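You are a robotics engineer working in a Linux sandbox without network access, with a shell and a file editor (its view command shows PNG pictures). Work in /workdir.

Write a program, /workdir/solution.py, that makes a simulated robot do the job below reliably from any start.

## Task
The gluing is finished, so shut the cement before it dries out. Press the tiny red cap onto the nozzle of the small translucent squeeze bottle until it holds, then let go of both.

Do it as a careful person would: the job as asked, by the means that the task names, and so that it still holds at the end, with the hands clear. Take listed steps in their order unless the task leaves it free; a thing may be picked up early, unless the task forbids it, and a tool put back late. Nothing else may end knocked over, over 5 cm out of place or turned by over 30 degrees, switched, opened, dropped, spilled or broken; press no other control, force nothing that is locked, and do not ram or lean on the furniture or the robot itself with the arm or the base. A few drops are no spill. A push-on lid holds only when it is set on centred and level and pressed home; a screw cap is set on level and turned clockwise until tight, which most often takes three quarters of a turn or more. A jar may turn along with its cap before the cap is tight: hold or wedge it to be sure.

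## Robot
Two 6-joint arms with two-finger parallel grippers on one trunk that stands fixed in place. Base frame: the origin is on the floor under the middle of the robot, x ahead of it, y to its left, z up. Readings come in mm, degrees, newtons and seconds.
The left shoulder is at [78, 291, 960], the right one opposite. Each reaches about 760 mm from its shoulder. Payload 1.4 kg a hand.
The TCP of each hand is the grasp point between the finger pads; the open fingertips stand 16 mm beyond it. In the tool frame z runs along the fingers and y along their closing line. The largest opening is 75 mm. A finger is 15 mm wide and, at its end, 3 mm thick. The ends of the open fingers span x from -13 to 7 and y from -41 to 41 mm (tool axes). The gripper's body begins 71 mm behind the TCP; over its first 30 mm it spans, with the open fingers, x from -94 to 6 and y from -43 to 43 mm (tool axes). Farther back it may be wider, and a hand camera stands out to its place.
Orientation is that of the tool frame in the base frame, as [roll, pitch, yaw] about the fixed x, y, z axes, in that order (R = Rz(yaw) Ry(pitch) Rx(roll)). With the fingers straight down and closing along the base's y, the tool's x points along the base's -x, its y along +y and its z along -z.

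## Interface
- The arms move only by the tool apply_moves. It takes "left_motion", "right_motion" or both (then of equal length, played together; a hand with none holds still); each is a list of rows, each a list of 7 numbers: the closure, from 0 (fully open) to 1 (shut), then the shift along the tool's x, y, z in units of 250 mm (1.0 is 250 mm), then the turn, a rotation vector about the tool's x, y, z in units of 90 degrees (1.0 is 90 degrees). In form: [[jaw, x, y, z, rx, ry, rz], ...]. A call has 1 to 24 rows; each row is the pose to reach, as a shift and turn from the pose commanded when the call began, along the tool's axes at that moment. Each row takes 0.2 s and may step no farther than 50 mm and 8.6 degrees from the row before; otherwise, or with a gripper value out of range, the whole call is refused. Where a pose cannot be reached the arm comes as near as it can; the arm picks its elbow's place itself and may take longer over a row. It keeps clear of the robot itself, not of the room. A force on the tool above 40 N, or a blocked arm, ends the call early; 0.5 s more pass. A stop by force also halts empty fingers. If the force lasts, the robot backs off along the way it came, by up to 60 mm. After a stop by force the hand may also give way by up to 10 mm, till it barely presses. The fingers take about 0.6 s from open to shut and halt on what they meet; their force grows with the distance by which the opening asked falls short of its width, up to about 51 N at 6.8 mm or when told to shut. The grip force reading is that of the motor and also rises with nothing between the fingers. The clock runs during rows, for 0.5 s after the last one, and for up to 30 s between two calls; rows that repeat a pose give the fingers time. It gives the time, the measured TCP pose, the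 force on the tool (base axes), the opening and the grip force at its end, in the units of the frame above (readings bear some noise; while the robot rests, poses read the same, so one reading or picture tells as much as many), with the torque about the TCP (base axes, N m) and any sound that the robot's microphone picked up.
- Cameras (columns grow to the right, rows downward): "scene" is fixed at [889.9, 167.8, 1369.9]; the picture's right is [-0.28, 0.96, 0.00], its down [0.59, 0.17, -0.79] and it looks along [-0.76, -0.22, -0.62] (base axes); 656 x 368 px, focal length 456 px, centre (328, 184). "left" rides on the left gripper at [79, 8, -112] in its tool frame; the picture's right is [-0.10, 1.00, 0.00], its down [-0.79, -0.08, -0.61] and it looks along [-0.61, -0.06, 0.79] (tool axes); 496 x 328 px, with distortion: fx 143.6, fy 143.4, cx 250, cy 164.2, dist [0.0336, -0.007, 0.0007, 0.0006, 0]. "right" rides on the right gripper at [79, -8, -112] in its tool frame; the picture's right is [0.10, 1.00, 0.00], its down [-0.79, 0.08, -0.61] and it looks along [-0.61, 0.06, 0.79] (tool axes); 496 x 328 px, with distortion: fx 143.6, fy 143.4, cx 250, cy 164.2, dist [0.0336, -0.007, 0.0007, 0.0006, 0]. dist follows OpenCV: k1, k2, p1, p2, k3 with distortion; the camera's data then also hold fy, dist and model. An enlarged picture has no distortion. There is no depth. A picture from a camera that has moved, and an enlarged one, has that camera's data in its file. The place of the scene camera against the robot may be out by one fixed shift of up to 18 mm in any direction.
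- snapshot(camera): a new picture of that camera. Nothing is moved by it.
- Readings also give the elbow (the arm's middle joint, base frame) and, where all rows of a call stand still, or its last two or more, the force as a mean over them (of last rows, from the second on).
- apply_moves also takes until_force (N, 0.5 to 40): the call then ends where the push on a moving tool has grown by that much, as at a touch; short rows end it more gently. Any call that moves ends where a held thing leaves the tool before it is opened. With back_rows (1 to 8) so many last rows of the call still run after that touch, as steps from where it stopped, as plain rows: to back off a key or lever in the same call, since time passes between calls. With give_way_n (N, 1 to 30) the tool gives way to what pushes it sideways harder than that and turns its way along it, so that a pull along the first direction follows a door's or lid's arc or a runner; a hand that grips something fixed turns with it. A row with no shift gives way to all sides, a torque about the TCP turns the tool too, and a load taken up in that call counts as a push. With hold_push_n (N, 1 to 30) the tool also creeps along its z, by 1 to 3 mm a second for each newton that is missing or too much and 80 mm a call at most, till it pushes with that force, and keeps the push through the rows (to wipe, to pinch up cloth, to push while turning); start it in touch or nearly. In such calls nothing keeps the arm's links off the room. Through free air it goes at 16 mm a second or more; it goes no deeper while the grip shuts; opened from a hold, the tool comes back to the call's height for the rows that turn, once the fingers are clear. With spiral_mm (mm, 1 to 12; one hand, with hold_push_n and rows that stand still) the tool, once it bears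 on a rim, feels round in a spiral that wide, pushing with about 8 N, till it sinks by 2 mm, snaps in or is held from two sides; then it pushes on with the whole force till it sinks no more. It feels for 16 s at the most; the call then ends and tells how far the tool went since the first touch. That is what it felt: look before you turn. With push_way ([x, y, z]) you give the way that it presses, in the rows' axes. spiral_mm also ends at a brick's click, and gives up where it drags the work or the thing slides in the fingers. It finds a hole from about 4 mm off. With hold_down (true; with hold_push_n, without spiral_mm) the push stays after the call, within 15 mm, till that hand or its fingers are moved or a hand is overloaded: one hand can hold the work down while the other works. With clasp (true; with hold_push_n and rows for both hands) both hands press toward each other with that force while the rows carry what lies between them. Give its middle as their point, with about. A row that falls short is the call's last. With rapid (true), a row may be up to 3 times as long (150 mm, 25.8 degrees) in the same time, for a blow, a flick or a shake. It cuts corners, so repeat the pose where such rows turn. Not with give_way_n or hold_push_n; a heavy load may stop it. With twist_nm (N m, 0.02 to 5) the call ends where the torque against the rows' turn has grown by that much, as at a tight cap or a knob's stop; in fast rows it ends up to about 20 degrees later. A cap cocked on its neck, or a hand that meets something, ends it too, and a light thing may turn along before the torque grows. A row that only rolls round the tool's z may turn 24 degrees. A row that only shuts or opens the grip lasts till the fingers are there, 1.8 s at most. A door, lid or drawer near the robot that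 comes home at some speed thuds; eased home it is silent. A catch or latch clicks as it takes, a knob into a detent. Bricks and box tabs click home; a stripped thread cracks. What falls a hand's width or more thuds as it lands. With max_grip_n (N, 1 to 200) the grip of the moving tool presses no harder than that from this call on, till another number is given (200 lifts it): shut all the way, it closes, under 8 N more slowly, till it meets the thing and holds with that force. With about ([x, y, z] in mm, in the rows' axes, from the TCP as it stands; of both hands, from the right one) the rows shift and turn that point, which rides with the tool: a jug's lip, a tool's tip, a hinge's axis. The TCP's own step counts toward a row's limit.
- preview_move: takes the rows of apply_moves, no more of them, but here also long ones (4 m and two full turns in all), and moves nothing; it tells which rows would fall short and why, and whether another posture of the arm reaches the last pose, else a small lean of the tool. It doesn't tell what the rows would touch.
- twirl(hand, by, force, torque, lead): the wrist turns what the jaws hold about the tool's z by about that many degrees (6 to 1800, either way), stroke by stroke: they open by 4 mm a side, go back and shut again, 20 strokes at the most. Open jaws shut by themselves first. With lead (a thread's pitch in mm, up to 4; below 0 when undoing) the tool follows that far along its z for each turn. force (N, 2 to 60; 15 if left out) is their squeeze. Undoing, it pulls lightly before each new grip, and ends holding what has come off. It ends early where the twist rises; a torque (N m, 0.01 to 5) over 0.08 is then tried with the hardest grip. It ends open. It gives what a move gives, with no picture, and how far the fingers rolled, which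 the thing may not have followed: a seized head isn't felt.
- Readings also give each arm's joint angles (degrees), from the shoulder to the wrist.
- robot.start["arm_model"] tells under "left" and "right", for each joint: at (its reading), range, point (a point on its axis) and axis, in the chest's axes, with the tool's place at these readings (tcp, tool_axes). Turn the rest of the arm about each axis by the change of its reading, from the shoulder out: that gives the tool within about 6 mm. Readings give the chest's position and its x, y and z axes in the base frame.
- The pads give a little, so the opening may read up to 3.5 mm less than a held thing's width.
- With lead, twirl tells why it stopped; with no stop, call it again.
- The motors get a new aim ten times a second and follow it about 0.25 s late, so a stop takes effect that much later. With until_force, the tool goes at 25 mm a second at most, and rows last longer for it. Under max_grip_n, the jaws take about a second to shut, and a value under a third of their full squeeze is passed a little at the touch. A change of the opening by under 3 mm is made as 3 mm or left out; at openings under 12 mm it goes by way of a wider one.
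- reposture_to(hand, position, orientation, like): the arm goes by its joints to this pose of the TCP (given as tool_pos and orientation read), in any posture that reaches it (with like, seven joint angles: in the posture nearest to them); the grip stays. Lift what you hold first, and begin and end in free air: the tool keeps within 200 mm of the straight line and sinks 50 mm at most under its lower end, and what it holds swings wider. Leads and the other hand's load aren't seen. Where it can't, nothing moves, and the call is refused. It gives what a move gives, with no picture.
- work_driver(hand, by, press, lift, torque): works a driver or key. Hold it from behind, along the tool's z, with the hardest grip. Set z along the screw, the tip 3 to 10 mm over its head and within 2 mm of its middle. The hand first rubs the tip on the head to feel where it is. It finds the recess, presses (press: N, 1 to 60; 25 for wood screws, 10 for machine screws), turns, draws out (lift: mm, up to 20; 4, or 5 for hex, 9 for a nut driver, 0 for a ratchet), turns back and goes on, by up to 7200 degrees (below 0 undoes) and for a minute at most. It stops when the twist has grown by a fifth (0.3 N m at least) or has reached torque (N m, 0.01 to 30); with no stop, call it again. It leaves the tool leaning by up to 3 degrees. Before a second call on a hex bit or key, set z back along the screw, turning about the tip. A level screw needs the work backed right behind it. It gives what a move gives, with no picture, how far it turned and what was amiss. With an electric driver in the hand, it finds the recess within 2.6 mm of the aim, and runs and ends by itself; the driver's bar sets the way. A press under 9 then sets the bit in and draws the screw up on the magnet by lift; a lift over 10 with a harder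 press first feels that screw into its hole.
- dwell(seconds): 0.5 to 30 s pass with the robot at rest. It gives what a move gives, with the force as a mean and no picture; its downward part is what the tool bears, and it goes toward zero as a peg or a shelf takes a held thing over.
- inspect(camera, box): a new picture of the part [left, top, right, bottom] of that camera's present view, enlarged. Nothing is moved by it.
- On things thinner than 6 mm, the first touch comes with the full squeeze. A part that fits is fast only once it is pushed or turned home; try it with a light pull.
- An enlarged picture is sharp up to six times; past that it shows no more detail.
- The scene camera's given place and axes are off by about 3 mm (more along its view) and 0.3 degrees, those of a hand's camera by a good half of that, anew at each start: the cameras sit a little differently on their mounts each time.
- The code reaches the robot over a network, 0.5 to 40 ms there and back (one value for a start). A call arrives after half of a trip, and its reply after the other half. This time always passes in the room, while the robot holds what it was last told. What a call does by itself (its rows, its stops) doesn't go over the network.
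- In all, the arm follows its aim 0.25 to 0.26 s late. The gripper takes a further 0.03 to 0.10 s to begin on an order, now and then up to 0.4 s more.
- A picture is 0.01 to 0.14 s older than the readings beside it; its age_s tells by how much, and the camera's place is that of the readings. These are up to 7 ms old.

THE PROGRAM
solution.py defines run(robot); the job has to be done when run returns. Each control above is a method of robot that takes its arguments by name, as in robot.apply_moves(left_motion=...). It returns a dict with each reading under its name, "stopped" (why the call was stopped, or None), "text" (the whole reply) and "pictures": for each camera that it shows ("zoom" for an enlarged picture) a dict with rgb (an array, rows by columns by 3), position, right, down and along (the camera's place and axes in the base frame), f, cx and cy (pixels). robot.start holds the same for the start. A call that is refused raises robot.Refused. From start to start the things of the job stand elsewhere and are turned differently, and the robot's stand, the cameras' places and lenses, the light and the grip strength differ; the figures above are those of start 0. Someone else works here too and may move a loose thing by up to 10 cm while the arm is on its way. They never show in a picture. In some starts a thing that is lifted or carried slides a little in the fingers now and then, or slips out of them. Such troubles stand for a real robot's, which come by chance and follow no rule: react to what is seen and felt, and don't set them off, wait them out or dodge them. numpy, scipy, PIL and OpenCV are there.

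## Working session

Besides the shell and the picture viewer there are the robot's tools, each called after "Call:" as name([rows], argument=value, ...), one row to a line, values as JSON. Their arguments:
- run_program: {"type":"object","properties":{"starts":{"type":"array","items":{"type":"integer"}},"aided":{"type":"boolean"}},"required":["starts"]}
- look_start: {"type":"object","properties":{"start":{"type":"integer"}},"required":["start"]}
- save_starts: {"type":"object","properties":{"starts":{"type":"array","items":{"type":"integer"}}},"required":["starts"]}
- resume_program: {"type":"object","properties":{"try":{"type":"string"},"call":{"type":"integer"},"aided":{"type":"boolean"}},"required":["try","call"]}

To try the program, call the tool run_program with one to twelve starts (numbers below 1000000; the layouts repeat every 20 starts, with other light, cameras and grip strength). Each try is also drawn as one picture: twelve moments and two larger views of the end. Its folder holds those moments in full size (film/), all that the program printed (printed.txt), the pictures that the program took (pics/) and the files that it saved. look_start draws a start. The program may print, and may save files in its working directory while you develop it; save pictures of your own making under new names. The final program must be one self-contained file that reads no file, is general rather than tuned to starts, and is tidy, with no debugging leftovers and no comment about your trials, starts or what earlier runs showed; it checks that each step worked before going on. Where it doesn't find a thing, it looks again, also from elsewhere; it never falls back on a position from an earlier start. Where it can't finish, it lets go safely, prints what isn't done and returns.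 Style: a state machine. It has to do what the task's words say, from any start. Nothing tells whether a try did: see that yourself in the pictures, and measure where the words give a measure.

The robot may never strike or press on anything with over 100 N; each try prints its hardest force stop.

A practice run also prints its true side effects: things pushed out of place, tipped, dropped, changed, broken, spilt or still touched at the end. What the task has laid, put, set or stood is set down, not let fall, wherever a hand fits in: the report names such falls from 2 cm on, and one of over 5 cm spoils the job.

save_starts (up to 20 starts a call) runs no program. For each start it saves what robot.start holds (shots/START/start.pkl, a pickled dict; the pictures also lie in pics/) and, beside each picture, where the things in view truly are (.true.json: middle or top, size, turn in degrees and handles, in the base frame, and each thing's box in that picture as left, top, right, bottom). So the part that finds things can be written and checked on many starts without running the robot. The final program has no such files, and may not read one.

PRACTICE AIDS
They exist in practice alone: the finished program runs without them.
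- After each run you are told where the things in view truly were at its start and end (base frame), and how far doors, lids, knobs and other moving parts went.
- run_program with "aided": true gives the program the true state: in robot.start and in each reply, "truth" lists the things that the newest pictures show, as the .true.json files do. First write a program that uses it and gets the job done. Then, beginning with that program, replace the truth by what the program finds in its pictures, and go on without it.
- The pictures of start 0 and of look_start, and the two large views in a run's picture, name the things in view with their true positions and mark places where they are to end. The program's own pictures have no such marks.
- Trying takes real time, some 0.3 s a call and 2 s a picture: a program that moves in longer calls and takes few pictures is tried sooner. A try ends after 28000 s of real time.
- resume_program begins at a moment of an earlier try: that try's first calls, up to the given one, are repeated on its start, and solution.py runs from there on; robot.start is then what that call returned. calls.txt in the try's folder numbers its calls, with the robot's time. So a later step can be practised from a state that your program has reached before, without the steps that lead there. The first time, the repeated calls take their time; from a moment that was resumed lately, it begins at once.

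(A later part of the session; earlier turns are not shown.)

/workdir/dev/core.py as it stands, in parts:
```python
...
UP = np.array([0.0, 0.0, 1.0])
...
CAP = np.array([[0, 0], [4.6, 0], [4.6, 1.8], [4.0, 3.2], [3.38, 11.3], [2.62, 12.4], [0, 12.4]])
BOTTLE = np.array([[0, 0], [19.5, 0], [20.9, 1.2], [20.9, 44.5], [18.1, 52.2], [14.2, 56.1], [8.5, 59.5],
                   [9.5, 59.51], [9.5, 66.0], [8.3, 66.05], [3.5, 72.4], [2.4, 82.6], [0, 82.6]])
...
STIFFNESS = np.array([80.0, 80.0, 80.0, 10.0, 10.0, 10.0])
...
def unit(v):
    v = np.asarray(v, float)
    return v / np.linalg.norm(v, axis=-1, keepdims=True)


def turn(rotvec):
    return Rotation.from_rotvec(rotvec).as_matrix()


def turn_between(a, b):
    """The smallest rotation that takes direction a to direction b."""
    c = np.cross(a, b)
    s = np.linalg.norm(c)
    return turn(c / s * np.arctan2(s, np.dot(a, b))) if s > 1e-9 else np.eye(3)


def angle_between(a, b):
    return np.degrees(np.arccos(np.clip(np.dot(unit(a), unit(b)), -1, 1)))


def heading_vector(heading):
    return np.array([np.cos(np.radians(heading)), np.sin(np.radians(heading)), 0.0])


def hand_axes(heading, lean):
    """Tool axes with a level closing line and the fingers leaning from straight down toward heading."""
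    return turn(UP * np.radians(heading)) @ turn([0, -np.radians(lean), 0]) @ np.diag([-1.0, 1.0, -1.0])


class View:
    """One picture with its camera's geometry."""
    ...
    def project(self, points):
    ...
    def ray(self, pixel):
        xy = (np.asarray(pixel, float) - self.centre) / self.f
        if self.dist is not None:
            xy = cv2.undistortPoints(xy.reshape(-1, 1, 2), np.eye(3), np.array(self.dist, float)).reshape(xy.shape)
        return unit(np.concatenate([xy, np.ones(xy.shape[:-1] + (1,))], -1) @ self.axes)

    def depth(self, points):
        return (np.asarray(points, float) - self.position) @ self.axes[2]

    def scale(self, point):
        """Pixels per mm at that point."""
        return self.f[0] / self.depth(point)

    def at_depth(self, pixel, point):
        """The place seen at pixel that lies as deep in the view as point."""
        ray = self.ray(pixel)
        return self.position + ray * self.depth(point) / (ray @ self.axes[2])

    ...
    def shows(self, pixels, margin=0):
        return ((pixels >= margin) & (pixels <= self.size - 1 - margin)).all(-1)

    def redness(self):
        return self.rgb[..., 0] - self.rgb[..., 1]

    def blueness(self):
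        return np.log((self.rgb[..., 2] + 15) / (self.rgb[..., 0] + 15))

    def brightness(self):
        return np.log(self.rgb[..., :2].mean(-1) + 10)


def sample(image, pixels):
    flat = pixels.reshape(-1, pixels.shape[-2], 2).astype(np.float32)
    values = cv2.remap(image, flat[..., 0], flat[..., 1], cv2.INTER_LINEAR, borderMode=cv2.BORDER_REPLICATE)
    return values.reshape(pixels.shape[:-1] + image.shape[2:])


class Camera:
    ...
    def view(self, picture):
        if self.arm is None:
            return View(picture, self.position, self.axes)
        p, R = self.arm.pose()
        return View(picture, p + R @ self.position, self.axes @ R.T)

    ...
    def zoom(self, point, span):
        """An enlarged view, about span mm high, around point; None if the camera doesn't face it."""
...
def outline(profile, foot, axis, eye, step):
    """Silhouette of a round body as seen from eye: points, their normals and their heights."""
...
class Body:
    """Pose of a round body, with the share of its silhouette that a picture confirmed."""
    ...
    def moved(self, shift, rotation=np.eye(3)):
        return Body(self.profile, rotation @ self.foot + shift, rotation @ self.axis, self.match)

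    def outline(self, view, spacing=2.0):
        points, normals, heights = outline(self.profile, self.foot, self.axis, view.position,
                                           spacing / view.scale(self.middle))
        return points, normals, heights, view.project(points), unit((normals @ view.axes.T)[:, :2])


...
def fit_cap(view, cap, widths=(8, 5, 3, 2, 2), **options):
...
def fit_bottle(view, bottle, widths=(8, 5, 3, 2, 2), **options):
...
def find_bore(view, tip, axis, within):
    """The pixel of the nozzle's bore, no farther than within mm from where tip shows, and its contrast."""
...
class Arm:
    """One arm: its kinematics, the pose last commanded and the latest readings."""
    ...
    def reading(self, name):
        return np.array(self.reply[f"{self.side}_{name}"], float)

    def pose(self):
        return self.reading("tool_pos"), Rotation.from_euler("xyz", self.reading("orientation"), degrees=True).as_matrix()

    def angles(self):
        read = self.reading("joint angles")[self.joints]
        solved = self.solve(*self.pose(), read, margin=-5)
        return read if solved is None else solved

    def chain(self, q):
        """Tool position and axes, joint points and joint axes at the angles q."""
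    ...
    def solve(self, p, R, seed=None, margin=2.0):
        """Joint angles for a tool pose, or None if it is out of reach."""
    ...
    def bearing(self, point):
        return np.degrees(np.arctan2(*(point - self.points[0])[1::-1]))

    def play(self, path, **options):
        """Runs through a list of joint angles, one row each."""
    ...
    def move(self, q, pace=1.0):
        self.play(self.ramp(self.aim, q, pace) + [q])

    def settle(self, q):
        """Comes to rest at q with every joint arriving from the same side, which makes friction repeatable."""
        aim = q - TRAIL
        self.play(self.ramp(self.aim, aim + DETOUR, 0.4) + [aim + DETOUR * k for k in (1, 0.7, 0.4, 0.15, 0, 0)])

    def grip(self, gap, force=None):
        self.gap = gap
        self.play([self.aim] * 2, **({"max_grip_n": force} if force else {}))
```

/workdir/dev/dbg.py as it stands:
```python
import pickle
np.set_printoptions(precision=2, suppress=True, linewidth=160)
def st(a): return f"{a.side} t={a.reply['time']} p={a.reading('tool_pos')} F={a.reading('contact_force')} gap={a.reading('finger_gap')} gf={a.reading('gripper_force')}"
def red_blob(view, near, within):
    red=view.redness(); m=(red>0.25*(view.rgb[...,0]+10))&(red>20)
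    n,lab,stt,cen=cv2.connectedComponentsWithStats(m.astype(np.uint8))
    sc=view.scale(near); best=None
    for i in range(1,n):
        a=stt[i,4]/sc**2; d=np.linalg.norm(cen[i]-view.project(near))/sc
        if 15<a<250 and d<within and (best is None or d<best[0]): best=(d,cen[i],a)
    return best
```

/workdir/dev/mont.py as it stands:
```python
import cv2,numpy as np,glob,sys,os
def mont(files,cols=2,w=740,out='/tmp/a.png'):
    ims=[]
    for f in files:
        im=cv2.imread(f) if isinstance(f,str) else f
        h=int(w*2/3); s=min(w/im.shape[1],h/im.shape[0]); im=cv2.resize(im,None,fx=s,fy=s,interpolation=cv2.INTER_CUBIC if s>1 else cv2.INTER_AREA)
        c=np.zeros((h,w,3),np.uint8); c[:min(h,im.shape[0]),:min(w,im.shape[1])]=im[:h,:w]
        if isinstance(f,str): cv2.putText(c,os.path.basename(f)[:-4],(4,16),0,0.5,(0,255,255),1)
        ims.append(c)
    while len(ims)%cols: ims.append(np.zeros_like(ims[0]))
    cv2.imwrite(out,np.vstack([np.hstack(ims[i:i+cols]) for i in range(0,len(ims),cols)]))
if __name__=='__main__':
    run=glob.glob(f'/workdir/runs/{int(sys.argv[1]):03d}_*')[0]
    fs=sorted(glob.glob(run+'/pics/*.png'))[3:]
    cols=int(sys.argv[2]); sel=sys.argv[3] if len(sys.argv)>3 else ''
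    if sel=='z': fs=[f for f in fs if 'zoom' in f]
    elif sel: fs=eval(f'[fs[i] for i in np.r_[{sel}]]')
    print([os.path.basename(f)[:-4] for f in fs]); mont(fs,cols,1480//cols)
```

```bash
cd /workdir; cat >> dev/core2.py <<'EOF'
def spot_bottles(view, around, within, step):
    """Places on the table where the picture shows a bluish body of the bottle's shape, the best first."""
    ticks = np.arange(-within, within + 0.1, step)
    feet = np.stack([*np.meshgrid(around[0] + ticks, around[1] + ticks), np.full((len(ticks),) * 2, around[2])], -1)
    near = unit((view.position - feet) * [1, 1, 0])
    across = np.cross(UP, near)
    blur = max(0.6, 1.2 * view.scale(around))
    blue = cv2.GaussianBlur(view.blueness(), (0, 0), blur)
    bright = cv2.GaussianBlur(view.brightness(), (0, 0), blur)

    def at(image, ahead, aside, up):
        return sample(image, view.project(feet + ahead * near + aside * across + up * UP))

    pairs = [((0, 16 * s, z), (0, 26 * s, z)) for s in (1, -1) for z in (6, 18, 30, 42)]
    pairs += [((15 * c, 15 * s, 2), (27 * c, 27 * s, 0)) for c, s in ((1, 0), (0.7, 0.7), (0.7, -0.7))]
    rim = np.mean([np.clip((at(blue, *a) - at(blue, *b)) / 0.06, -1, 1) for a, b in pairs], 0)
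    collar = np.clip((at(bright, 0, 0, 67) - at(bright, 15, 0, 20)) / 0.2, -1, 1)
    score = np.where(view.shows(view.project(feet + 30 * UP)) & (view.depth(feet) > 50), 0.75 * rim + 0.25 * collar, -1)
    score = cv2.GaussianBlur(score, (0, 0), 2.0 / step)
    peaks = (score == cv2.dilate(score, np.ones((int(15 / step) * 2 + 1,) * 2))) & (score > 0.3)
    order = np.argsort(-score[peaks])
    return list(zip(feet[peaks][order], score[peaks][order]))
EOF
cat > dev/t1.py <<'EOF'
import sys,json,glob,time
exec(open('dev/core.py').read()); exec(open('dev/core2.py').read())
np.set_printoptions(precision=2,suppress=True,linewidth=160)
def load(path):
    j=json.load(open(path+'.json')); j['rgb']=cv2.imread(path+'.png')[:,:,::-1]
    return View(j,j['position'],np.array([j[k] for k in('right','down','along')]))
def truth(s):
    return {t['name'].split()[0]:np.array(t['centre']) for t in json.load(open(f'shots/{s}/pics/000_scene.true.json'))['things']}
def draw(v,bodies,pts=(),s=2,box=None):
    im=cv2.resize(v.rgb[...,::-1].astype(np.uint8),None,fx=s,fy=s,interpolation=cv2.INTER_CUBIC)
    for b in bodies:
        for p in b.outline(v,3)[3]: cv2.circle(im,tuple(int(x) for x in (p+.5)*s),1,(0,255,0),-1)
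    for p in pts: cv2.drawMarker(im,tuple(int(x) for x in (np.array(p)+.5)*s),(255,0,255),0,9,1)
    return im
if __name__=='__main__':
  for s in range(20):
    v=load(f'shots/{s}/pics/000_scene'); t=time.time()
    c=spot_bottles(v,np.array([500,0,750.]),400,4)
    print(s,truth(s)['squeeze'][:2],[(f[:2].astype(int).tolist(),round(float(x),2)) for f,x in c[:4]],round(time.time()-t,2))
EOF
python3 dev/t1.py
```

```text
0 [337.  43.] [([328, 52], 1.0), ([456, 296], 0.81), ([420, 304], 0.7), ([436, 296], 0.67)] 0.08
1 [409. -22.] [([396, -40], 1.0), ([260, 352], 0.71), ([436, 312], 0.7), ([436, 284], 0.68)] 0.05
2 [475.   2.] [([488, 0], 1.0), ([608, 192], 0.82), ([436, 292], 0.76), ([628, 184], 0.74)] 0.05
3 [556.  19.] [([556, 28], 1.0), ([652, 220], 0.83), ([288, 400], 0.73), ([460, 312], 0.69)] 0.04
4 [342.  26.] [([340, 28], 0.99), ([568, 224], 0.89), ([584, 220], 0.81), ([392, 324], 0.76)] 0.04
5 [368.  53.] [([376, 48], 1.0), ([624, 112], 0.88), ([464, 208], 0.77), ([468, 320], 0.67)] 0.04
6 [414. -19.] [([412, -4], 1.0), ([568, 168], 0.89), ([388, 252], 0.8), ([220, 332], 0.71)] 0.05
7 [419.  18.] [([412, 12], 1.0), ([600, 252], 0.86), ([424, 388], 0.77), ([464, 344], 0.74)] 0.05
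8 [639.  30.] [([644, 28], 1.0), ([372, -124], 0.79), ([684, 176], 0.77), ([840, 52], 0.73)] 0.05
9 [613. 101.] [([620, 104], 1.0), ([648, 152], 0.87), ([160, 28], 0.75), ([296, 320], 0.74)] 0.05
10 [363.  30.] [([356, 24], 1.0), ([456, 252], 0.76), ([280, 324], 0.74), ([624, 400], 0.73)] 0.04
11 [384.  -9.] [([376, -20], 1.0), ([104, -228], 0.57), ([100, -196], 0.52), ([112, 208], 0.5)] 0.04
12 [466.   8.] [([456, 4], 1.0), ([604, 112], 0.91), ([420, 192], 0.74), ([240, 284], 0.73)] 0.04
13 [ 513. -103.] [([504, -108], 1.0), ([612, 104], 0.83), ([432, 308], 0.73), ([460, 296], 0.72)] 0.04
14 [512.  -7.] [([520, -8], 1.0), ([576, 148], 0.92), ([388, 328], 0.84), ([224, 316], 0.76)] 0.04
15 [ 530. -102.] [([524, -108], 1.0), ([636, 140], 0.87), ([444, 240], 0.82), ([276, 308], 0.76)] 0.04
16 [523. -14.] [([520, -24], 0.99), ([400, 248], 0.75), ([436, 240], 0.71), ([228, 312], 0.7)] 0.04
17 [423.  38.] [([412, 44], 1.0), ([608, 264], 0.85), ([448, 360], 0.74), ([676, -132], 0.66)] 0.04
18 [320. 127.] [([320, 128], 1.0), ([588, 212], 0.87), ([472, 372], 0.77), ([220, 388], 0.76)] 0.04
19 [435. -76.] [([440, -72], 1.0), ([616, 112], 0.87), ([432, 196], 0.75), ([260, 284], 0.73)] 0.04
```

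```bash
cd /workdir; cat > dev/t2.py <<'EOF'
exec(open('dev/t1.py').read().split("if __name__")[0])
from mont import mont
ims=[]
which=sys.argv[1]
for s in (1,2,3,6,8,9,11,13,14,16,18,19):
    d=f'runs/006_start{s}/pics/'; fs=sorted(glob.glob(d+'*zoom.png'))
    v=load(fs[int(which)][:-4]); T=truth(s)['squeeze']*[1,1,0]+[0,0,750]
    t=time.time()
    c=spot_bottles(v,T,50,2)
    if not c: print(s,'none'); continue
    b=Body(BOTTLE,c[0][0])
    b=fit_bottle(v,b,(10,8,5,3,2,2),range_sd=15)
    px,con=find_bore(v,b.top,b.axis,4)
    e=(px-v.project(b.top))/v.scale(b.top)
    b2=fit_bottle(v,b,(3,2,2),pin=px)
    print(s,round(c[0][1],2),len(c),'foot err',b.foot-T,'tilt',np.degrees(b.axis[:2]),'m',round(b.match,2),'bore',e,round(con,2),'|',b2.foot-T,np.degrees(b2.axis[:2]),round(b2.match,2),round(time.time()-t,2))
    im=draw(v,[b2],[px]); c=((v.project(b2.middle)+.5)*2).astype(int); h=im.shape[0]; x0=np.clip(c[0]-h//3,0,im.shape[1]-2*h//3)
    ims.append(cv2.resize(im[:,x0:x0+2*h//3],(330,495),interpolation=cv2.INTER_AREA))
while len(ims)<12: ims.append(ims[0]*0)
cv2.imwrite('/tmp/a.png',np.vstack([np.hstack(ims[i:i+6]) for i in (0,6)]))
EOF
PYTHONPATH=dev python3 dev/t2.py 3
```

```text
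Traceback (most recent call last):
  File "/workdir/dev/t2.py", line 1, in <module>
    exec(open('dev/t1.py').read().split("if __name__")[0])
    ~~~~^^^^^^^^^^^^^^^^^^^^^^^^^^^^^^^^^^^^^^^^^^^^^^^^^^
  File "<string>", line 2, in <module>
  File "<string>", line 1, in <module>
ModuleNotFoundError: No module named 'cv2'
```

View /tmp/a.png

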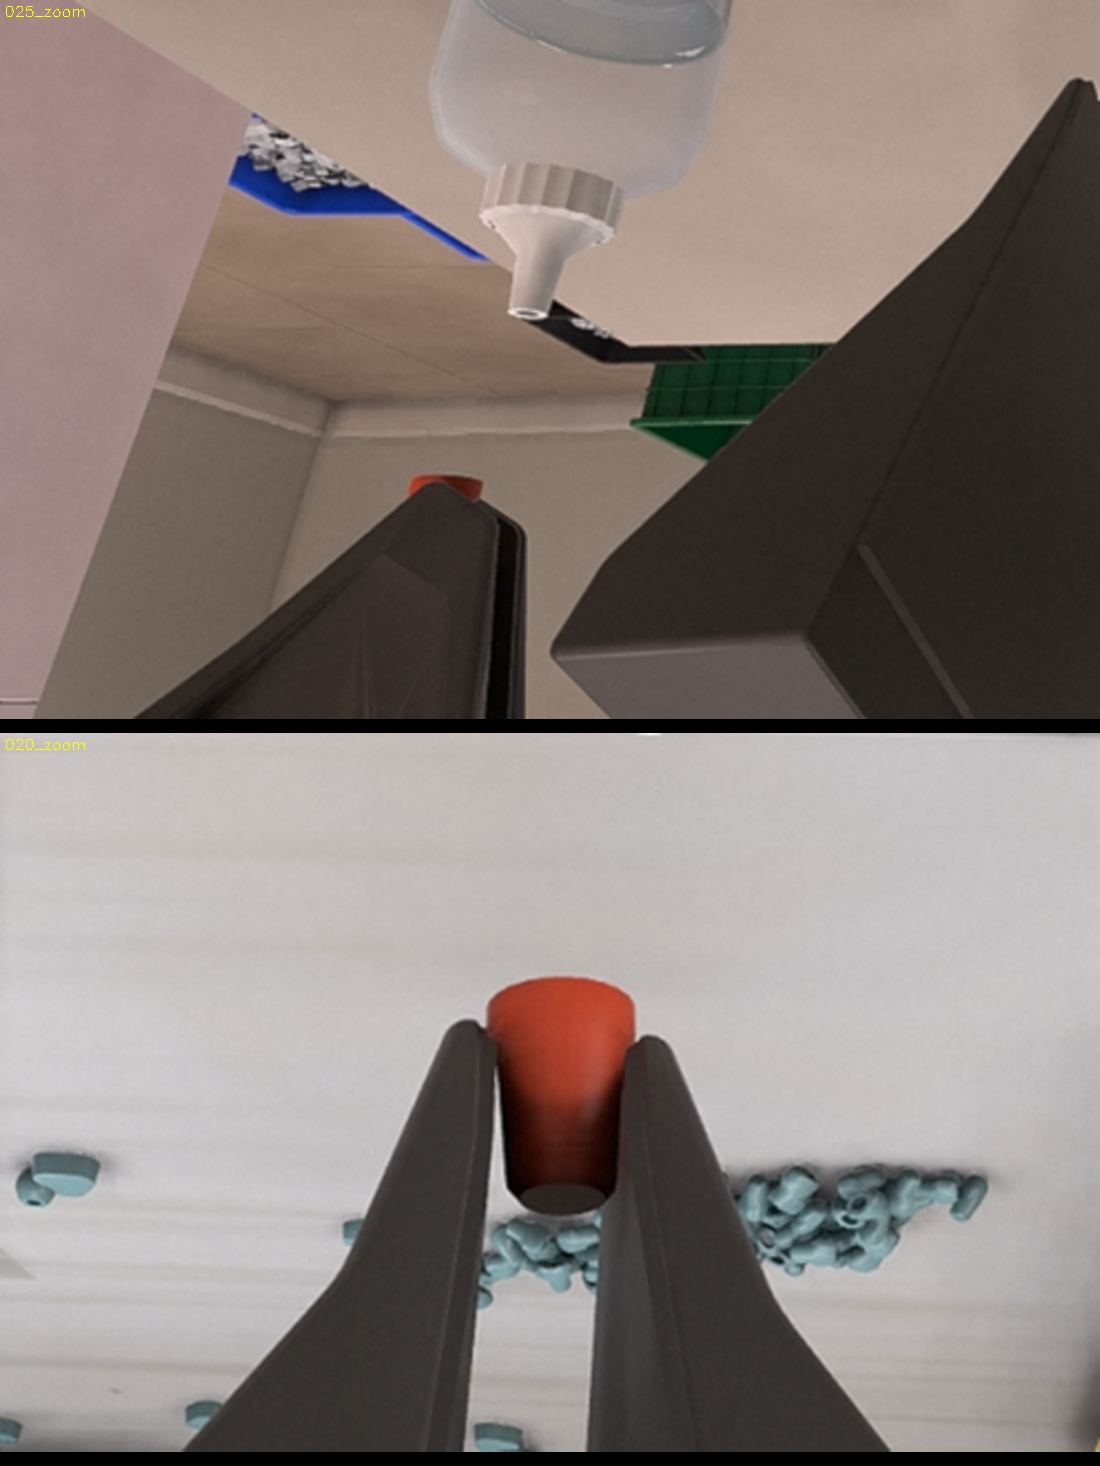

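```bash
cd /workdir; python3 dev/t2.py 3
```

```text
1 1.0 1 foot err [6.58 4.9  1.9 ] tilt [-1.67  0.45] m 0.92 bore [ 0.06 -0.72] 0.52 | [6.73 4.99 2.14] [-2.6  -0.35] 0.9 0.14
2 1.0 1 foot err [ 0.58 -0.05 -2.67] tilt [ 0.62 -0.32] m 0.86 bore [ 0.07 -0.56] 0.5 | [ 0.7  0.  -2.5] [-0.11 -0.86] 0.85 0.11
3 1.0 1 foot err [ 1.22 -3.93 -4.8 ] tilt [2.35 0.56] m 0.84 bore [ 0.16 -0.7 ] 0.42 | [ 1.4  -3.9  -4.53] [ 1.23 -0.05] 0.83 0.11
6 1.0 1 foot err [1.94 6.95 4.71] tilt [-2.4  -0.75] m 0.91 bore [ 0.17 -0.56] 0.46 | [2.08 7.01 4.87] [-3.14 -1.31] 0.89 0.11
8 0.83 2 foot err [13.48 13.51  7.81] tilt [-16.18 -11.69] m 0.4 bore [-0.71  3.79] 0.1 | [11.93 12.56  7.66] [-10.89  -8.64] 0.35 0.11Traceback (most recent call last):
  File "/workdir/dev/t2.py", line 7, in <module>
    v=load(fs[int(which)][:-4]); T=truth(s)['squeeze']*[1,1,0]+[0,0,750]
           ~~^^^^^^^^^^^^
IndexError: list index out of range
```

```bash
cd /workdir; ls runs/006_start9/pics; cat runs/006_start9/printed.txt | tail -5 | cut -c1-300; sed -i 's/^    v=load(fs\[int(which)\]/    if len(fs)<=int(which): continue\n    v=load(fs[int(which)]/' dev/t2.py; python3 dev/t2.py 3
```

```text
000_left.json
000_left.png
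000_right.json
000_right.png
000_scene.json
000_scene.png
001_zoom.json
001_zoom.png
002_zoom.json
002_zoom.png
    ~~~~~~~^^^^^^^^^^^^^^^^^^^^^^^^^
  File "solution.py", line 76, in joint
    q,e=s.K.ik(np.asarray(p,float),R,s.q); assert e<.5,(q,e)
                                                  ^^^^
AssertionError: (array([35.96, 67.08, 23.83, 36.6 , 89.99, -0.  ]), np.float64(9.690733973604196))
1 1.0 1 foot err [6.58 4.9  1.9 ] tilt [-1.67  0.45] m 0.92 bore [ 0.06 -0.72] 0.52 | [6.73 4.99 2.14] [-2.6  -0.35] 0.9 0.12
2 1.0 1 foot err [ 0.58 -0.05 -2.67] tilt [ 0.62 -0.32] m 0.86 bore [ 0.07 -0.56] 0.5 | [ 0.7  0.  -2.5] [-0.11 -0.86] 0.85 0.11
3 1.0 1 foot err [ 1.22 -3.93 -4.8 ] tilt [2.35 0.56] m 0.84 bore [ 0.16 -0.7 ] 0.42 | [ 1.4  -3.9  -4.53] [ 1.23 -0.05] 0.83 0.11
6 1.0 1 foot err [1.94 6.95 4.71] tilt [-2.4  -0.75] m 0.91 bore [ 0.17 -0.56] 0.46 | [2.08 7.01 4.87] [-3.14 -1.31] 0.89 0.11
8 0.83 2 foot err [13.48 13.51  7.81] tilt [-16.18 -11.69] m 0.4 bore [-0.71  3.79] 0.1 | [11.93 12.56  7.66] [-10.89  -8.64] 0.35 0.11
11 1.0 1 foot err [ 3.54 -8.96 -4.21] tilt [0.35 2.53] m 0.92 bore [ 0.03 -0.61] 0.66 | [ 3.63 -8.88 -3.94] [-0.49  1.77] 0.9 0.11
13 0.95 2 foot err [-5.78 -2.62 -7.27] tilt [ 3.22 -1.16] m 0.84 bore [ 0.32 -0.68] 0.39 | [-5.52 -2.63 -7.  ] [ 1.95 -1.46] 0.84 0.11
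14 0.99 1 foot err [5.04 3.89 1.  ] tilt [-1.14 -0.6 ] m 0.92 bore [ 0.24 -0.55] 0.44 | [5.1  3.89 1.31] [-2.03 -1.14] 0.93 0.11
16 0.99 2 foot err [ 4.5  11.53  9.26] tilt [-3.07 -1.44] m 0.87 bore [ 0.14 -0.64] 0.31 | [ 4.67 11.59  9.48] [-4.04 -2.08] 0.86 0.11
18 1.0 1 foot err [-0.7   8.09 11.11] tilt [-1.72 -2.94] m 0.96 bore [ 0.13 -0.51] 0.47 | [-0.66  8.14 11.34] [-2.13 -3.67] 0.96 0.11
19 1.0 1 foot err [-6.54  5.88 -1.03] tilt [ 2.41 -2.88] m 0.83 bore [ 0.14 -0.83] 0.33 | [-6.37  5.88 -0.64] [ 1.09 -3.67] 0.83 0.11
```

View /tmp/a.png

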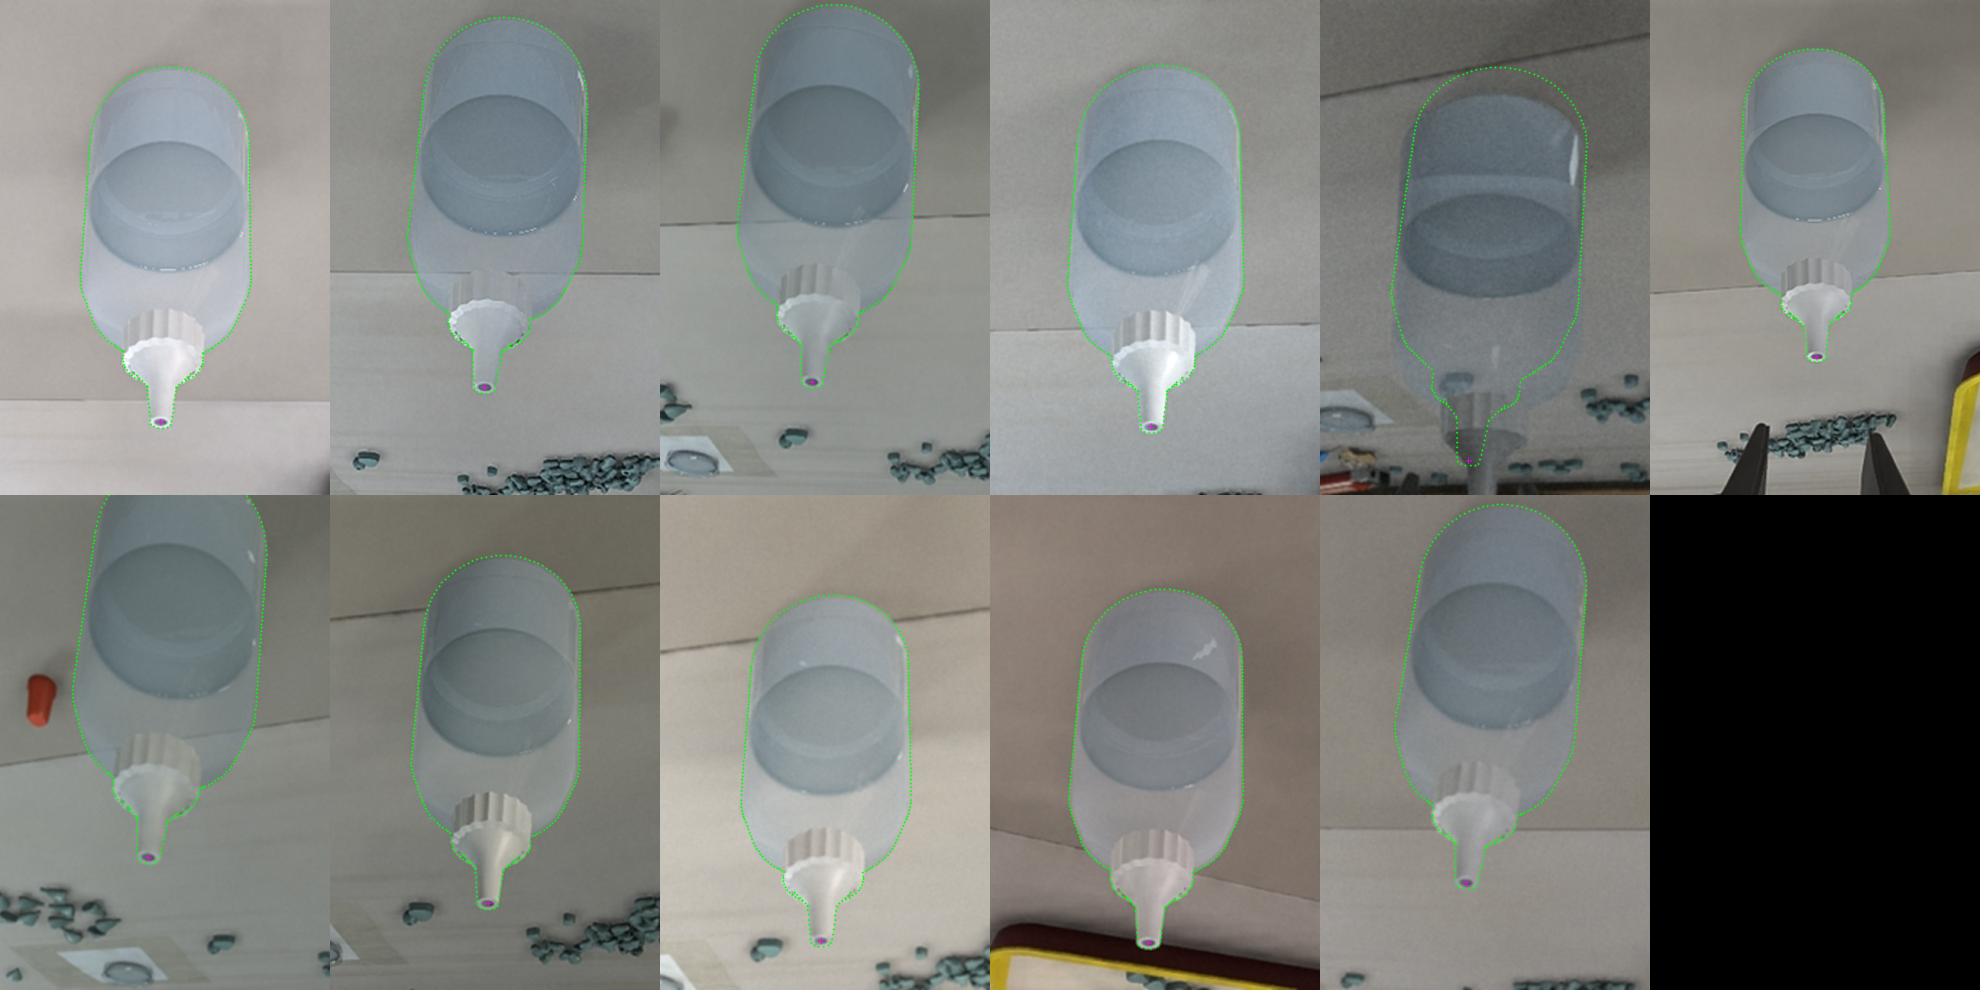

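```bash
cd /workdir; python3 - <<'EOF'
s=open('dev/core2.py').read()
s=s.replace('''def spot_bottles(view, around, within, step):
    """Places on the table where the picture shows a bluish body of the bottle's shape, the best first."""
    ticks = np.arange(-within, within + 0.1, step)
    feet = np.stack([*np.meshgrid(around[0] + ticks, around[1] + ticks), np.full((len(ticks),) * 2, around[2])], -1)
''','''def spot_bottles(view, around, plane, within, step):
    """Places in a plane through around where a bluish body of the bottle's shape stands, the best first."""
    ticks = np.arange(-within, within + 0.1, step)
    feet = around + np.stack(np.meshgrid(ticks, ticks), -1) @ plane
''')
open('dev/core2.py','w').write(s)
EOF
cat >> dev/dbg.py <<'EOF'
def see_cap(A,cap,span,**k):
    v=A.camera.zoom(cap.middle,span); d,c,a=red_blob(v,cap.middle,span/2)
    cap=cap.moved(v.at_depth(c,cap.middle)-cap.middle)
    cap=fit_cap(v,cap,**k); return cap
def see_bottle(cam,b):
    v=cam.zoom(b.middle+[0,0,5],150)
    s=unit(b.middle-v.position); n=unit(np.cross(s,UP))
    c=spot_bottles(v,b.foot,np.array([n,np.cross(n,s)]),40,1.5)
    b=fit_bottle(v,Body(BOTTLE,c[0][0],b.axis),(10,8,5,3,2,2),range_sd=15)
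    px,con=find_bore(v,b.top,b.axis,4)
    b=fit_bottle(v,b,(3,2,2),pin=px); print('bottle',cam.name,b.foot,np.degrees(b.axis[:2]),round(b.match,2),round(con,2))
    return b
def tr(r):
    return ' '.join(f"{t['name'][:3]}{t['centre']}t{t['tilt']}" for t in r.get('truth',[]) if t['name'][:3] in('squ','red') and 'ray' not in t['name'])
EOF
cat > dev/e9.py <<'EOF'
def flare(v,tip,axis,depth_pt):
    red=v.redness(); m=(red>0.3*(v.rgb[...,0]+10))&(red>20)
    ys,xs=np.nonzero(m); P=v.at_depth(np.c_[xs,ys][:,None,:].astype(float)[:,0],depth_pt) if False else None
    r=v.ray(np.c_[xs,ys].astype(float)); P=v.position+r*(v.depth(depth_pt)/(r@v.axes[2]))[:,None]
    s=unit(tip-v.position); n=unit(np.cross(axis,s)); m_=np.cross(s,n)
    a,b=(P-tip)@n,(P-tip)@m_; ok=(abs(a)<25)&(b>-15)&(b<45)
    a,b=a[ok],b[ok]; lo=np.percentile(b,1); low=b<lo+3.5
    a0=(np.percentile(a[low],1)+np.percentile(a[low],99))/2
    return tip+a0*n+(lo+4.6*abs(s@axis))*m_
def gap_vec(A,B,bA,bB,held):
    rows=[];rhs=[]; out=[]
    for arm,b in((A,bA),(B,bB)):
        v=arm.camera.zoom(b.top+[0,0,6],45)
        px,con=find_bore(v,b.top,b.axis,5); tip=v.at_depth(px,b.top)
        if arm is A: c=fit_cap(v,held.moved(*A.pose()),(5,3,2,2),tilt_sd=.003,range_sd=.1,keep=lambda p,h:h<2.5)
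        else: c=fit_cap(v,Body(CAP,flare(v,tip,b.axis,tip),b.axis),(3,2,2),tilt_sd=.003,range_sd=.1,keep=lambda p,h:h<1.9)
        d=v.at_depth(v.project(c.foot),tip)-tip
        L=turn_between(b.axis,UP); s=L@unit(v.ray(v.project(c.foot))); d=L@d
        n=unit(np.cross(UP,s)); m=np.cross(s,n)
        rows+=[n,.3*m]; rhs+=[n@d,.3*m@d]; out+=[con,c.match,n@d,m@d]
    g=np.linalg.lstsq(np.array(rows),np.array(rhs),rcond=None)[0]
    print('gap',g,np.array(out)); return g
def run(robot):
    S=robot.start
    T={t['name'].split()[0]:np.array(t['centre'])*[1,1,0]+[0,0,750] for t in S['truth'] if 'cement' in t['name']}
    bot=T['squeeze']; cap=Body(CAP,T['red'])
    A=Arm(robot,'right'); B=Arm(robot,'left')
    B.move(B.solve(np.array([260,300,1000.]),hand_axes(0,0)))
    h=A.bearing(cap.foot); R=hand_axes(h,35); u=heading_vector(h)
    A.gap=22
    A.move(A.solve(cap.foot+[0,0,130],R))
    A.settle(A.solve(cap.foot-5*u+[0,0,50],R)); cap=see_cap(A,cap,70)
    side=R[:,1]; roll=np.arcsin(cap.axis@side); R=turn(-u*roll)@R
    A.settle(A.solve(cap.foot-5*u+[0,0,35],R)); cap=see_cap(A,cap,45)
    A.settle(A.solve(cap.foot-5*u+[0,0,19],R)); cap=see_cap(A,cap,45)
    p,Rm=A.pose(); print('rel',(cap.foot-p)@np.c_[u,side,UP],np.degrees(cap.axis[:2]))
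    held=cap.moved(-Rm.T@p,Rm.T)
    A.grip(0,20)
    A.move(A.solve(p+[0,0,30],R),.3)
    c=fit_cap(A.camera.zoom(held.moved(*A.pose()).middle,45),held.moved(*A.pose()),(10,6,3,2,2),tilt_sd=.003,range_sd=.1,keep=lambda p,h:h<2.5)
    p1,Rm=A.pose(); held2=c.moved(-Rm.T@p1,Rm.T); print('held',held.foot,held2.foot,c.match); held=held2
    A.move(A.solve(p+[0,0,130],R),.5)
    h2=A.bearing(bot); R=turn(UP*np.radians(h2-h))@R; u=heading_vector(h2)
    A.move(A.solve(bot+[0,0,115]-R@held.foot,R),.5)
    bA=see_bottle(A.camera,Body(BOTTLE,bot))
    cam=bot+[0,0,150]+heading_vector(h2+80)*220; RB=hand_axes(h2+80-180+30,25)
    B.move(B.solve(cam-RB@B.camera.position,RB))
    bB=see_bottle(B.camera,Body(BOTTLE,bot))
    R=turn_between(R@held.axis,bA.axis)@R
    P=bA.top+bA.axis*12-R@held.foot
    for hover in (12,5,5,5,5):
        q=A.solve(P,R); A.settle(q)
        if hover==12: bA=see_bottle(A.camera,bA)
        g=gap_vec(A,B,bA,bB,held)
        print(' cap axis vs bottle',angle_between(held.moved(*A.pose()).axis,bA.axis))
        if hover==5 and np.linalg.norm(g[:2])<.35: break
        J=A.chain(q); w=np.cross(J[3][1],J[0]-J[2][1]); w=w/w[2]
        P=P-(g-[0,0,5])
    print(st(A),tr(A.reply))
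    q=A.angles(); A.play([q,q]); print(st(A))
    e2=np.eye(6)[1]; p0=A.pose()[0]; F0=A.reading('contact_force')
    for k in range(5):
        A.play([q+e2*(.6+.35*k+.35*i/4) for i in range(1,5)]+[q+e2*(.95+.35*k)])
        print(k,A.pose()[0]-p0,A.reading('contact_force'),A.reply.get('sound'),A.reply['text'][-60:].replace('\n',' '))
        A.camera.zoom(bA.top,60); r=robot.inspect(camera='left',box=[0,0,495,327]) if 0 else B.camera.zoom(bB.top,60)
    print(list(A.reply.keys()))
    q=A.aim.copy(); pp,RR,pts,axs=A.chain(A.angles()); c=pp+RR@held.foot
    dq=np.degrees(np.cross(axs,c-pts)@(-UP)/1000/STIFFNESS); print('dq/N',dq)
    for F in (3,6,10,15,20):
        A.play([q+dq*(F-3*(1-i/5)) for i in range(1,6)]+[q+dq*F]*2)
        print(F,A.pose()[0]-p0,A.reading('contact_force'),A.gap,[l for l in A.reply['text'].split('\n') if 'click' in l or 'sound' in l or 'hear' in l])
        A.camera.zoom(bA.top,60); B.camera.zoom(bB.top,60)
    A.play([q+dq*F for F in (15,10,5,2,0,0)])
    A.grip(20); A.camera.zoom(bA.top,60)
    A.move(A.solve(A.pose()[0]+[0,0,40],R),.3); A.camera.zoom(bA.top,60); B.camera.zoom(bB.top,60)
EOF
cat dev/core.py dev/core2.py dev/dbg.py dev/e9.py > solution.py
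```

```text
(no output)
```

Call:
run_program(starts=[1], aided=true)

```text
start 1: the program crashed; ended at 25 s after 20 calls; force stops 0; side effects: glue cap is still touched; picture: runs/011_start1/film.png
truly, at the start (base frame, mm): squeeze bottle of plastic cement middle [409.0, -22.0, 791.0], turned 127.0 degrees; red cap of the cement bottle middle [573.0, -49.0, 756.0], turned -45.0 degrees; square yellow-rimmed tray middle [469.0, 346.0, 760.0], turned -42.0 degrees
truly, at the end (base frame, mm): squeeze bottle of plastic cement middle [409.0, -22.0, 791.0], turned 127.0 degrees; red cap of the cement bottle middle [408.0, -23.0, 849.0], turned -32.0 degrees; square yellow-rimmed tray middle [469.0, 346.0, 760.0], turned -42.0 degrees; clear cement dish middle [762.0, 66.0, 753.0], turned -45.0 degrees
rel [  3.     0.65 -22.72] [-1.26  0.95]
held [10.7   1.19 20.24] [ 5.82  0.6  17.22] 0.1111111111111111
bottle right [415.41 -17.61 751.67] [-2.23 -0.24] 0.87 0.46
bottle left [402.69 -12.35 738.85] [1.56 1.06] 0.82 0.14
bottle right [416.37 -19.16 751.95] [-2.71 -0.62] 0.92 0.48
Traceback (most recent call last):
  File "solution.py", line 489, in run
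    g=gap_vec(A,B,bA,bB,held)
  File "solution.py", line 451, in gap_vec
    else: c=fit_cap(v,Body(CAP,flare(v,tip,b.axis,tip),b.axis),(3,2,2),tilt_sd=.003,range_sd=.1,keep=lambda p,h:h<1.9)
                               ~~~~~^^^^^^^^^^^^^^^^^^
  File "solution.py", line 442, in flare
    a,b=a[ok],b[ok]; lo=np.percentile(b,1); low=b<lo+3.5
                        ~~~~~~~~~~~~~^^^^^
IndexError: index -1 is out of bounds for axis 0 with size 0
```

```bash
cd /workdir; python3 dev/mont.py 11 3
```

```text
['005_zoom', '007_zoom', '009_zoom', '013_zoom', '017_zoom', '019_zoom', '021_zoom', '022_zoom', '023_zoom']
```

View /tmp/a.png

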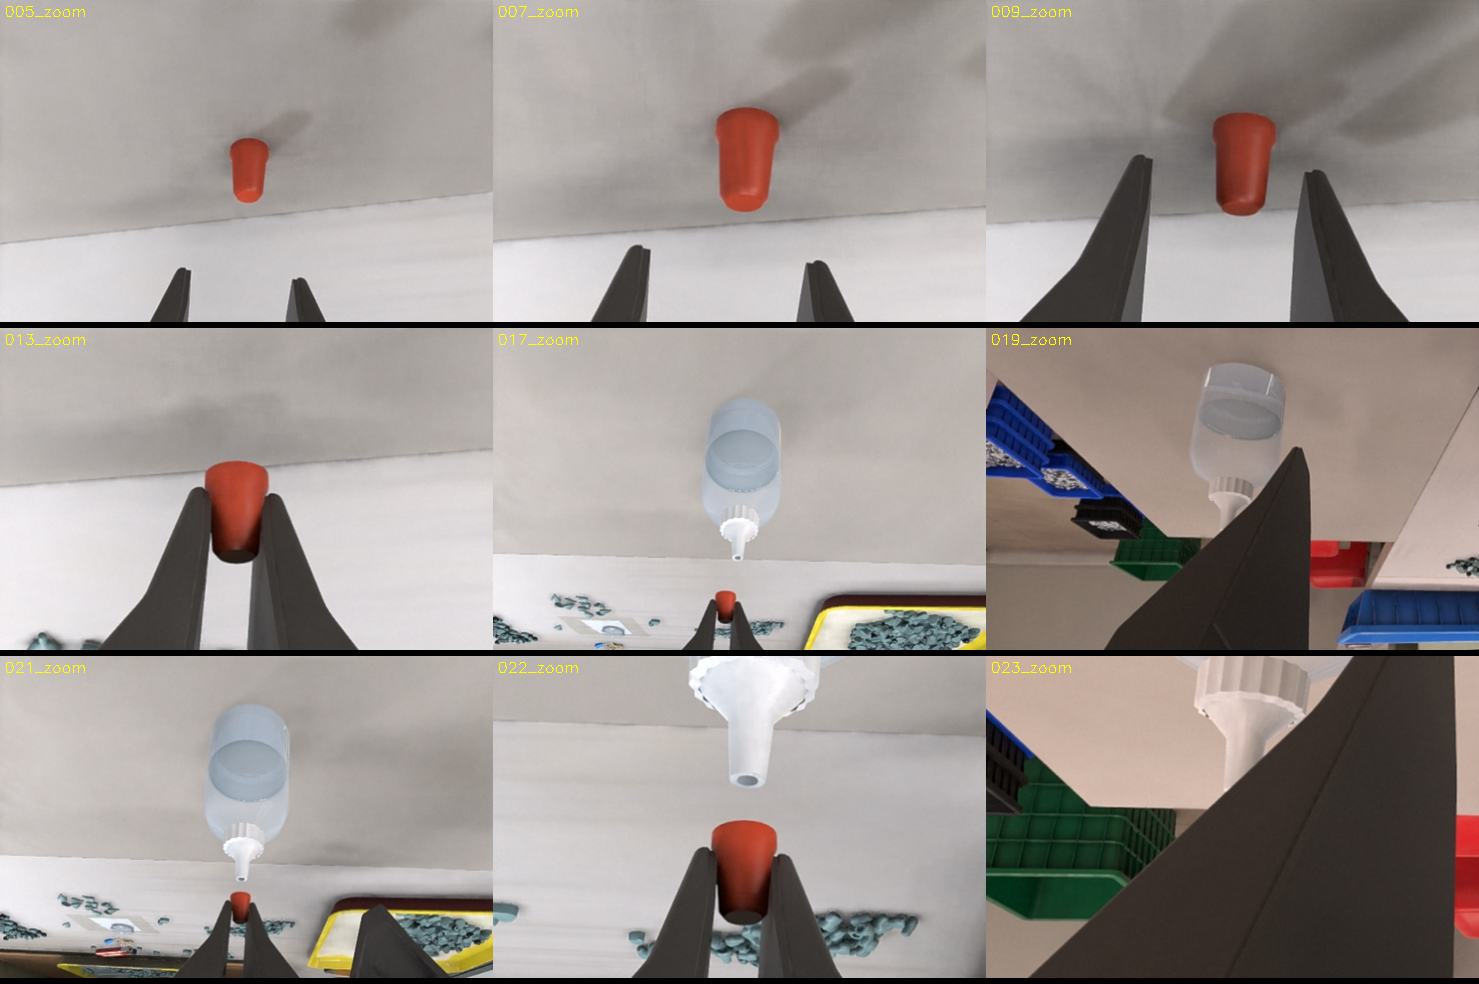

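```bash
cd /workdir; python3 - <<'EOF'
s=open('dev/e9.py').read()
s=s.replace("B.move(B.solve(np.array([260,300,1000.])","B.gap=0; B.move(B.solve(np.array([260,300,1000.])")
s=s.replace("c=fit_cap(A.camera.zoom(held.moved(*A.pose()).middle,45),held.moved(*A.pose()),(10,6,3,2,2),","c=held.moved(*A.pose()); v=A.camera.zoom(c.middle,45); c=Body(CAP,flare(v,c.foot,c.axis,c.foot),c.axis); print('flare',c.foot-held.moved(*A.pose()).foot)\n    c=fit_cap(v,c,(4,3,2,2),")
s=s.replace("h2+80-180+30,25","h2+80-180+38,30")
s=s.replace("A.settle(A.solve(cap.foot-5*u+[0,0,19],R)); cap=see_cap(A,cap,45)","A.settle(A.solve(cap.foot-5*u+[0,0,18],R)); cap=see_cap(A,cap,45)")
open('dev/e9.py','w').write(s)
EOF
cat dev/core.py dev/core2.py dev/dbg.py dev/e9.py > solution.py
cat > dev/t3.py <<'EOF'
exec(open('dev/t1.py').read().split("if __name__")[0])
exec(open('dev/dbg.py').read()); exec(open('dev/e9.py').read())
v=load('runs/011_start1/pics/013_zoom')
d,c,a=red_blob(v,v.position+v.axes[2]*140,200); P=v.position+v.ray(c)*150
c=Body(CAP,flare(v,P,UP,P)); c2=fit_cap(v,c,(4,3,2,2),tilt_sd=.003,range_sd=.1,keep=lambda p,h:h<2.5); print(c.foot,c2.foot,c2.match)
cv2.imwrite('/tmp/a.png',np.hstack([draw(v,[c])[150:550,300:700],draw(v,[c2])[150:550,300:700]]))
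EOF
python3 dev/t3.py
```

```text
[574.38 -48.48 772.32] [574.35 -48.43 772.28] 0.8888888888888888
```

View /tmp/a.png

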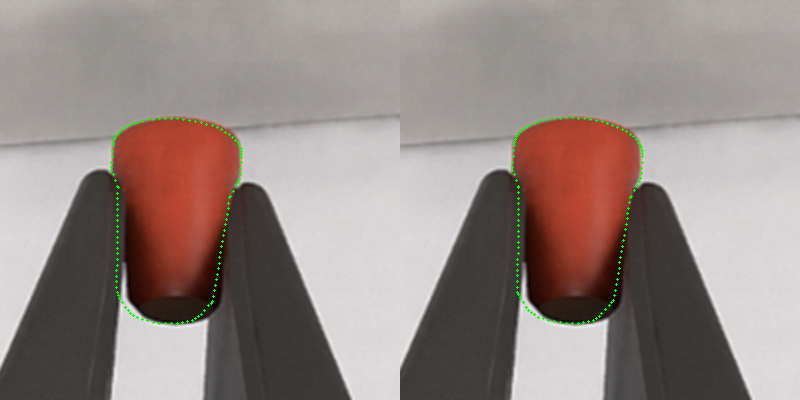

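```bash
cd /workdir; cat > dev/t3.py <<'EOF'
exec(open('dev/t1.py').read().split("if __name__")[0])
ims=[]
for f in ('011_start1/pics/013_zoom','010_start1/pics/020_zoom','010_start1/pics/012_zoom'):
    v=load('runs/'+f); r=v.rgb[90:240,190:310]
    a=np.log((r[...,0]+8)/(r[...,1]+8)); b=(r[...,0]-r[...,1])/120; c=np.log(r.mean(-1)+5)/3-.8
    ims.append(np.hstack([(r[...,::-1]/255)**.5]+[np.dstack([x]*3) for x in (a*.7+.1,b+.1,c)]))
cv2.imwrite('/tmp/a.png',cv2.resize(np.clip(np.vstack(ims)*255,0,255).astype(np.uint8),None,fx=2.6,fy=2.6,interpolation=cv2.INTER_NEAREST))
EOF
python3 dev/t3.py
```

```text
(no output)
```

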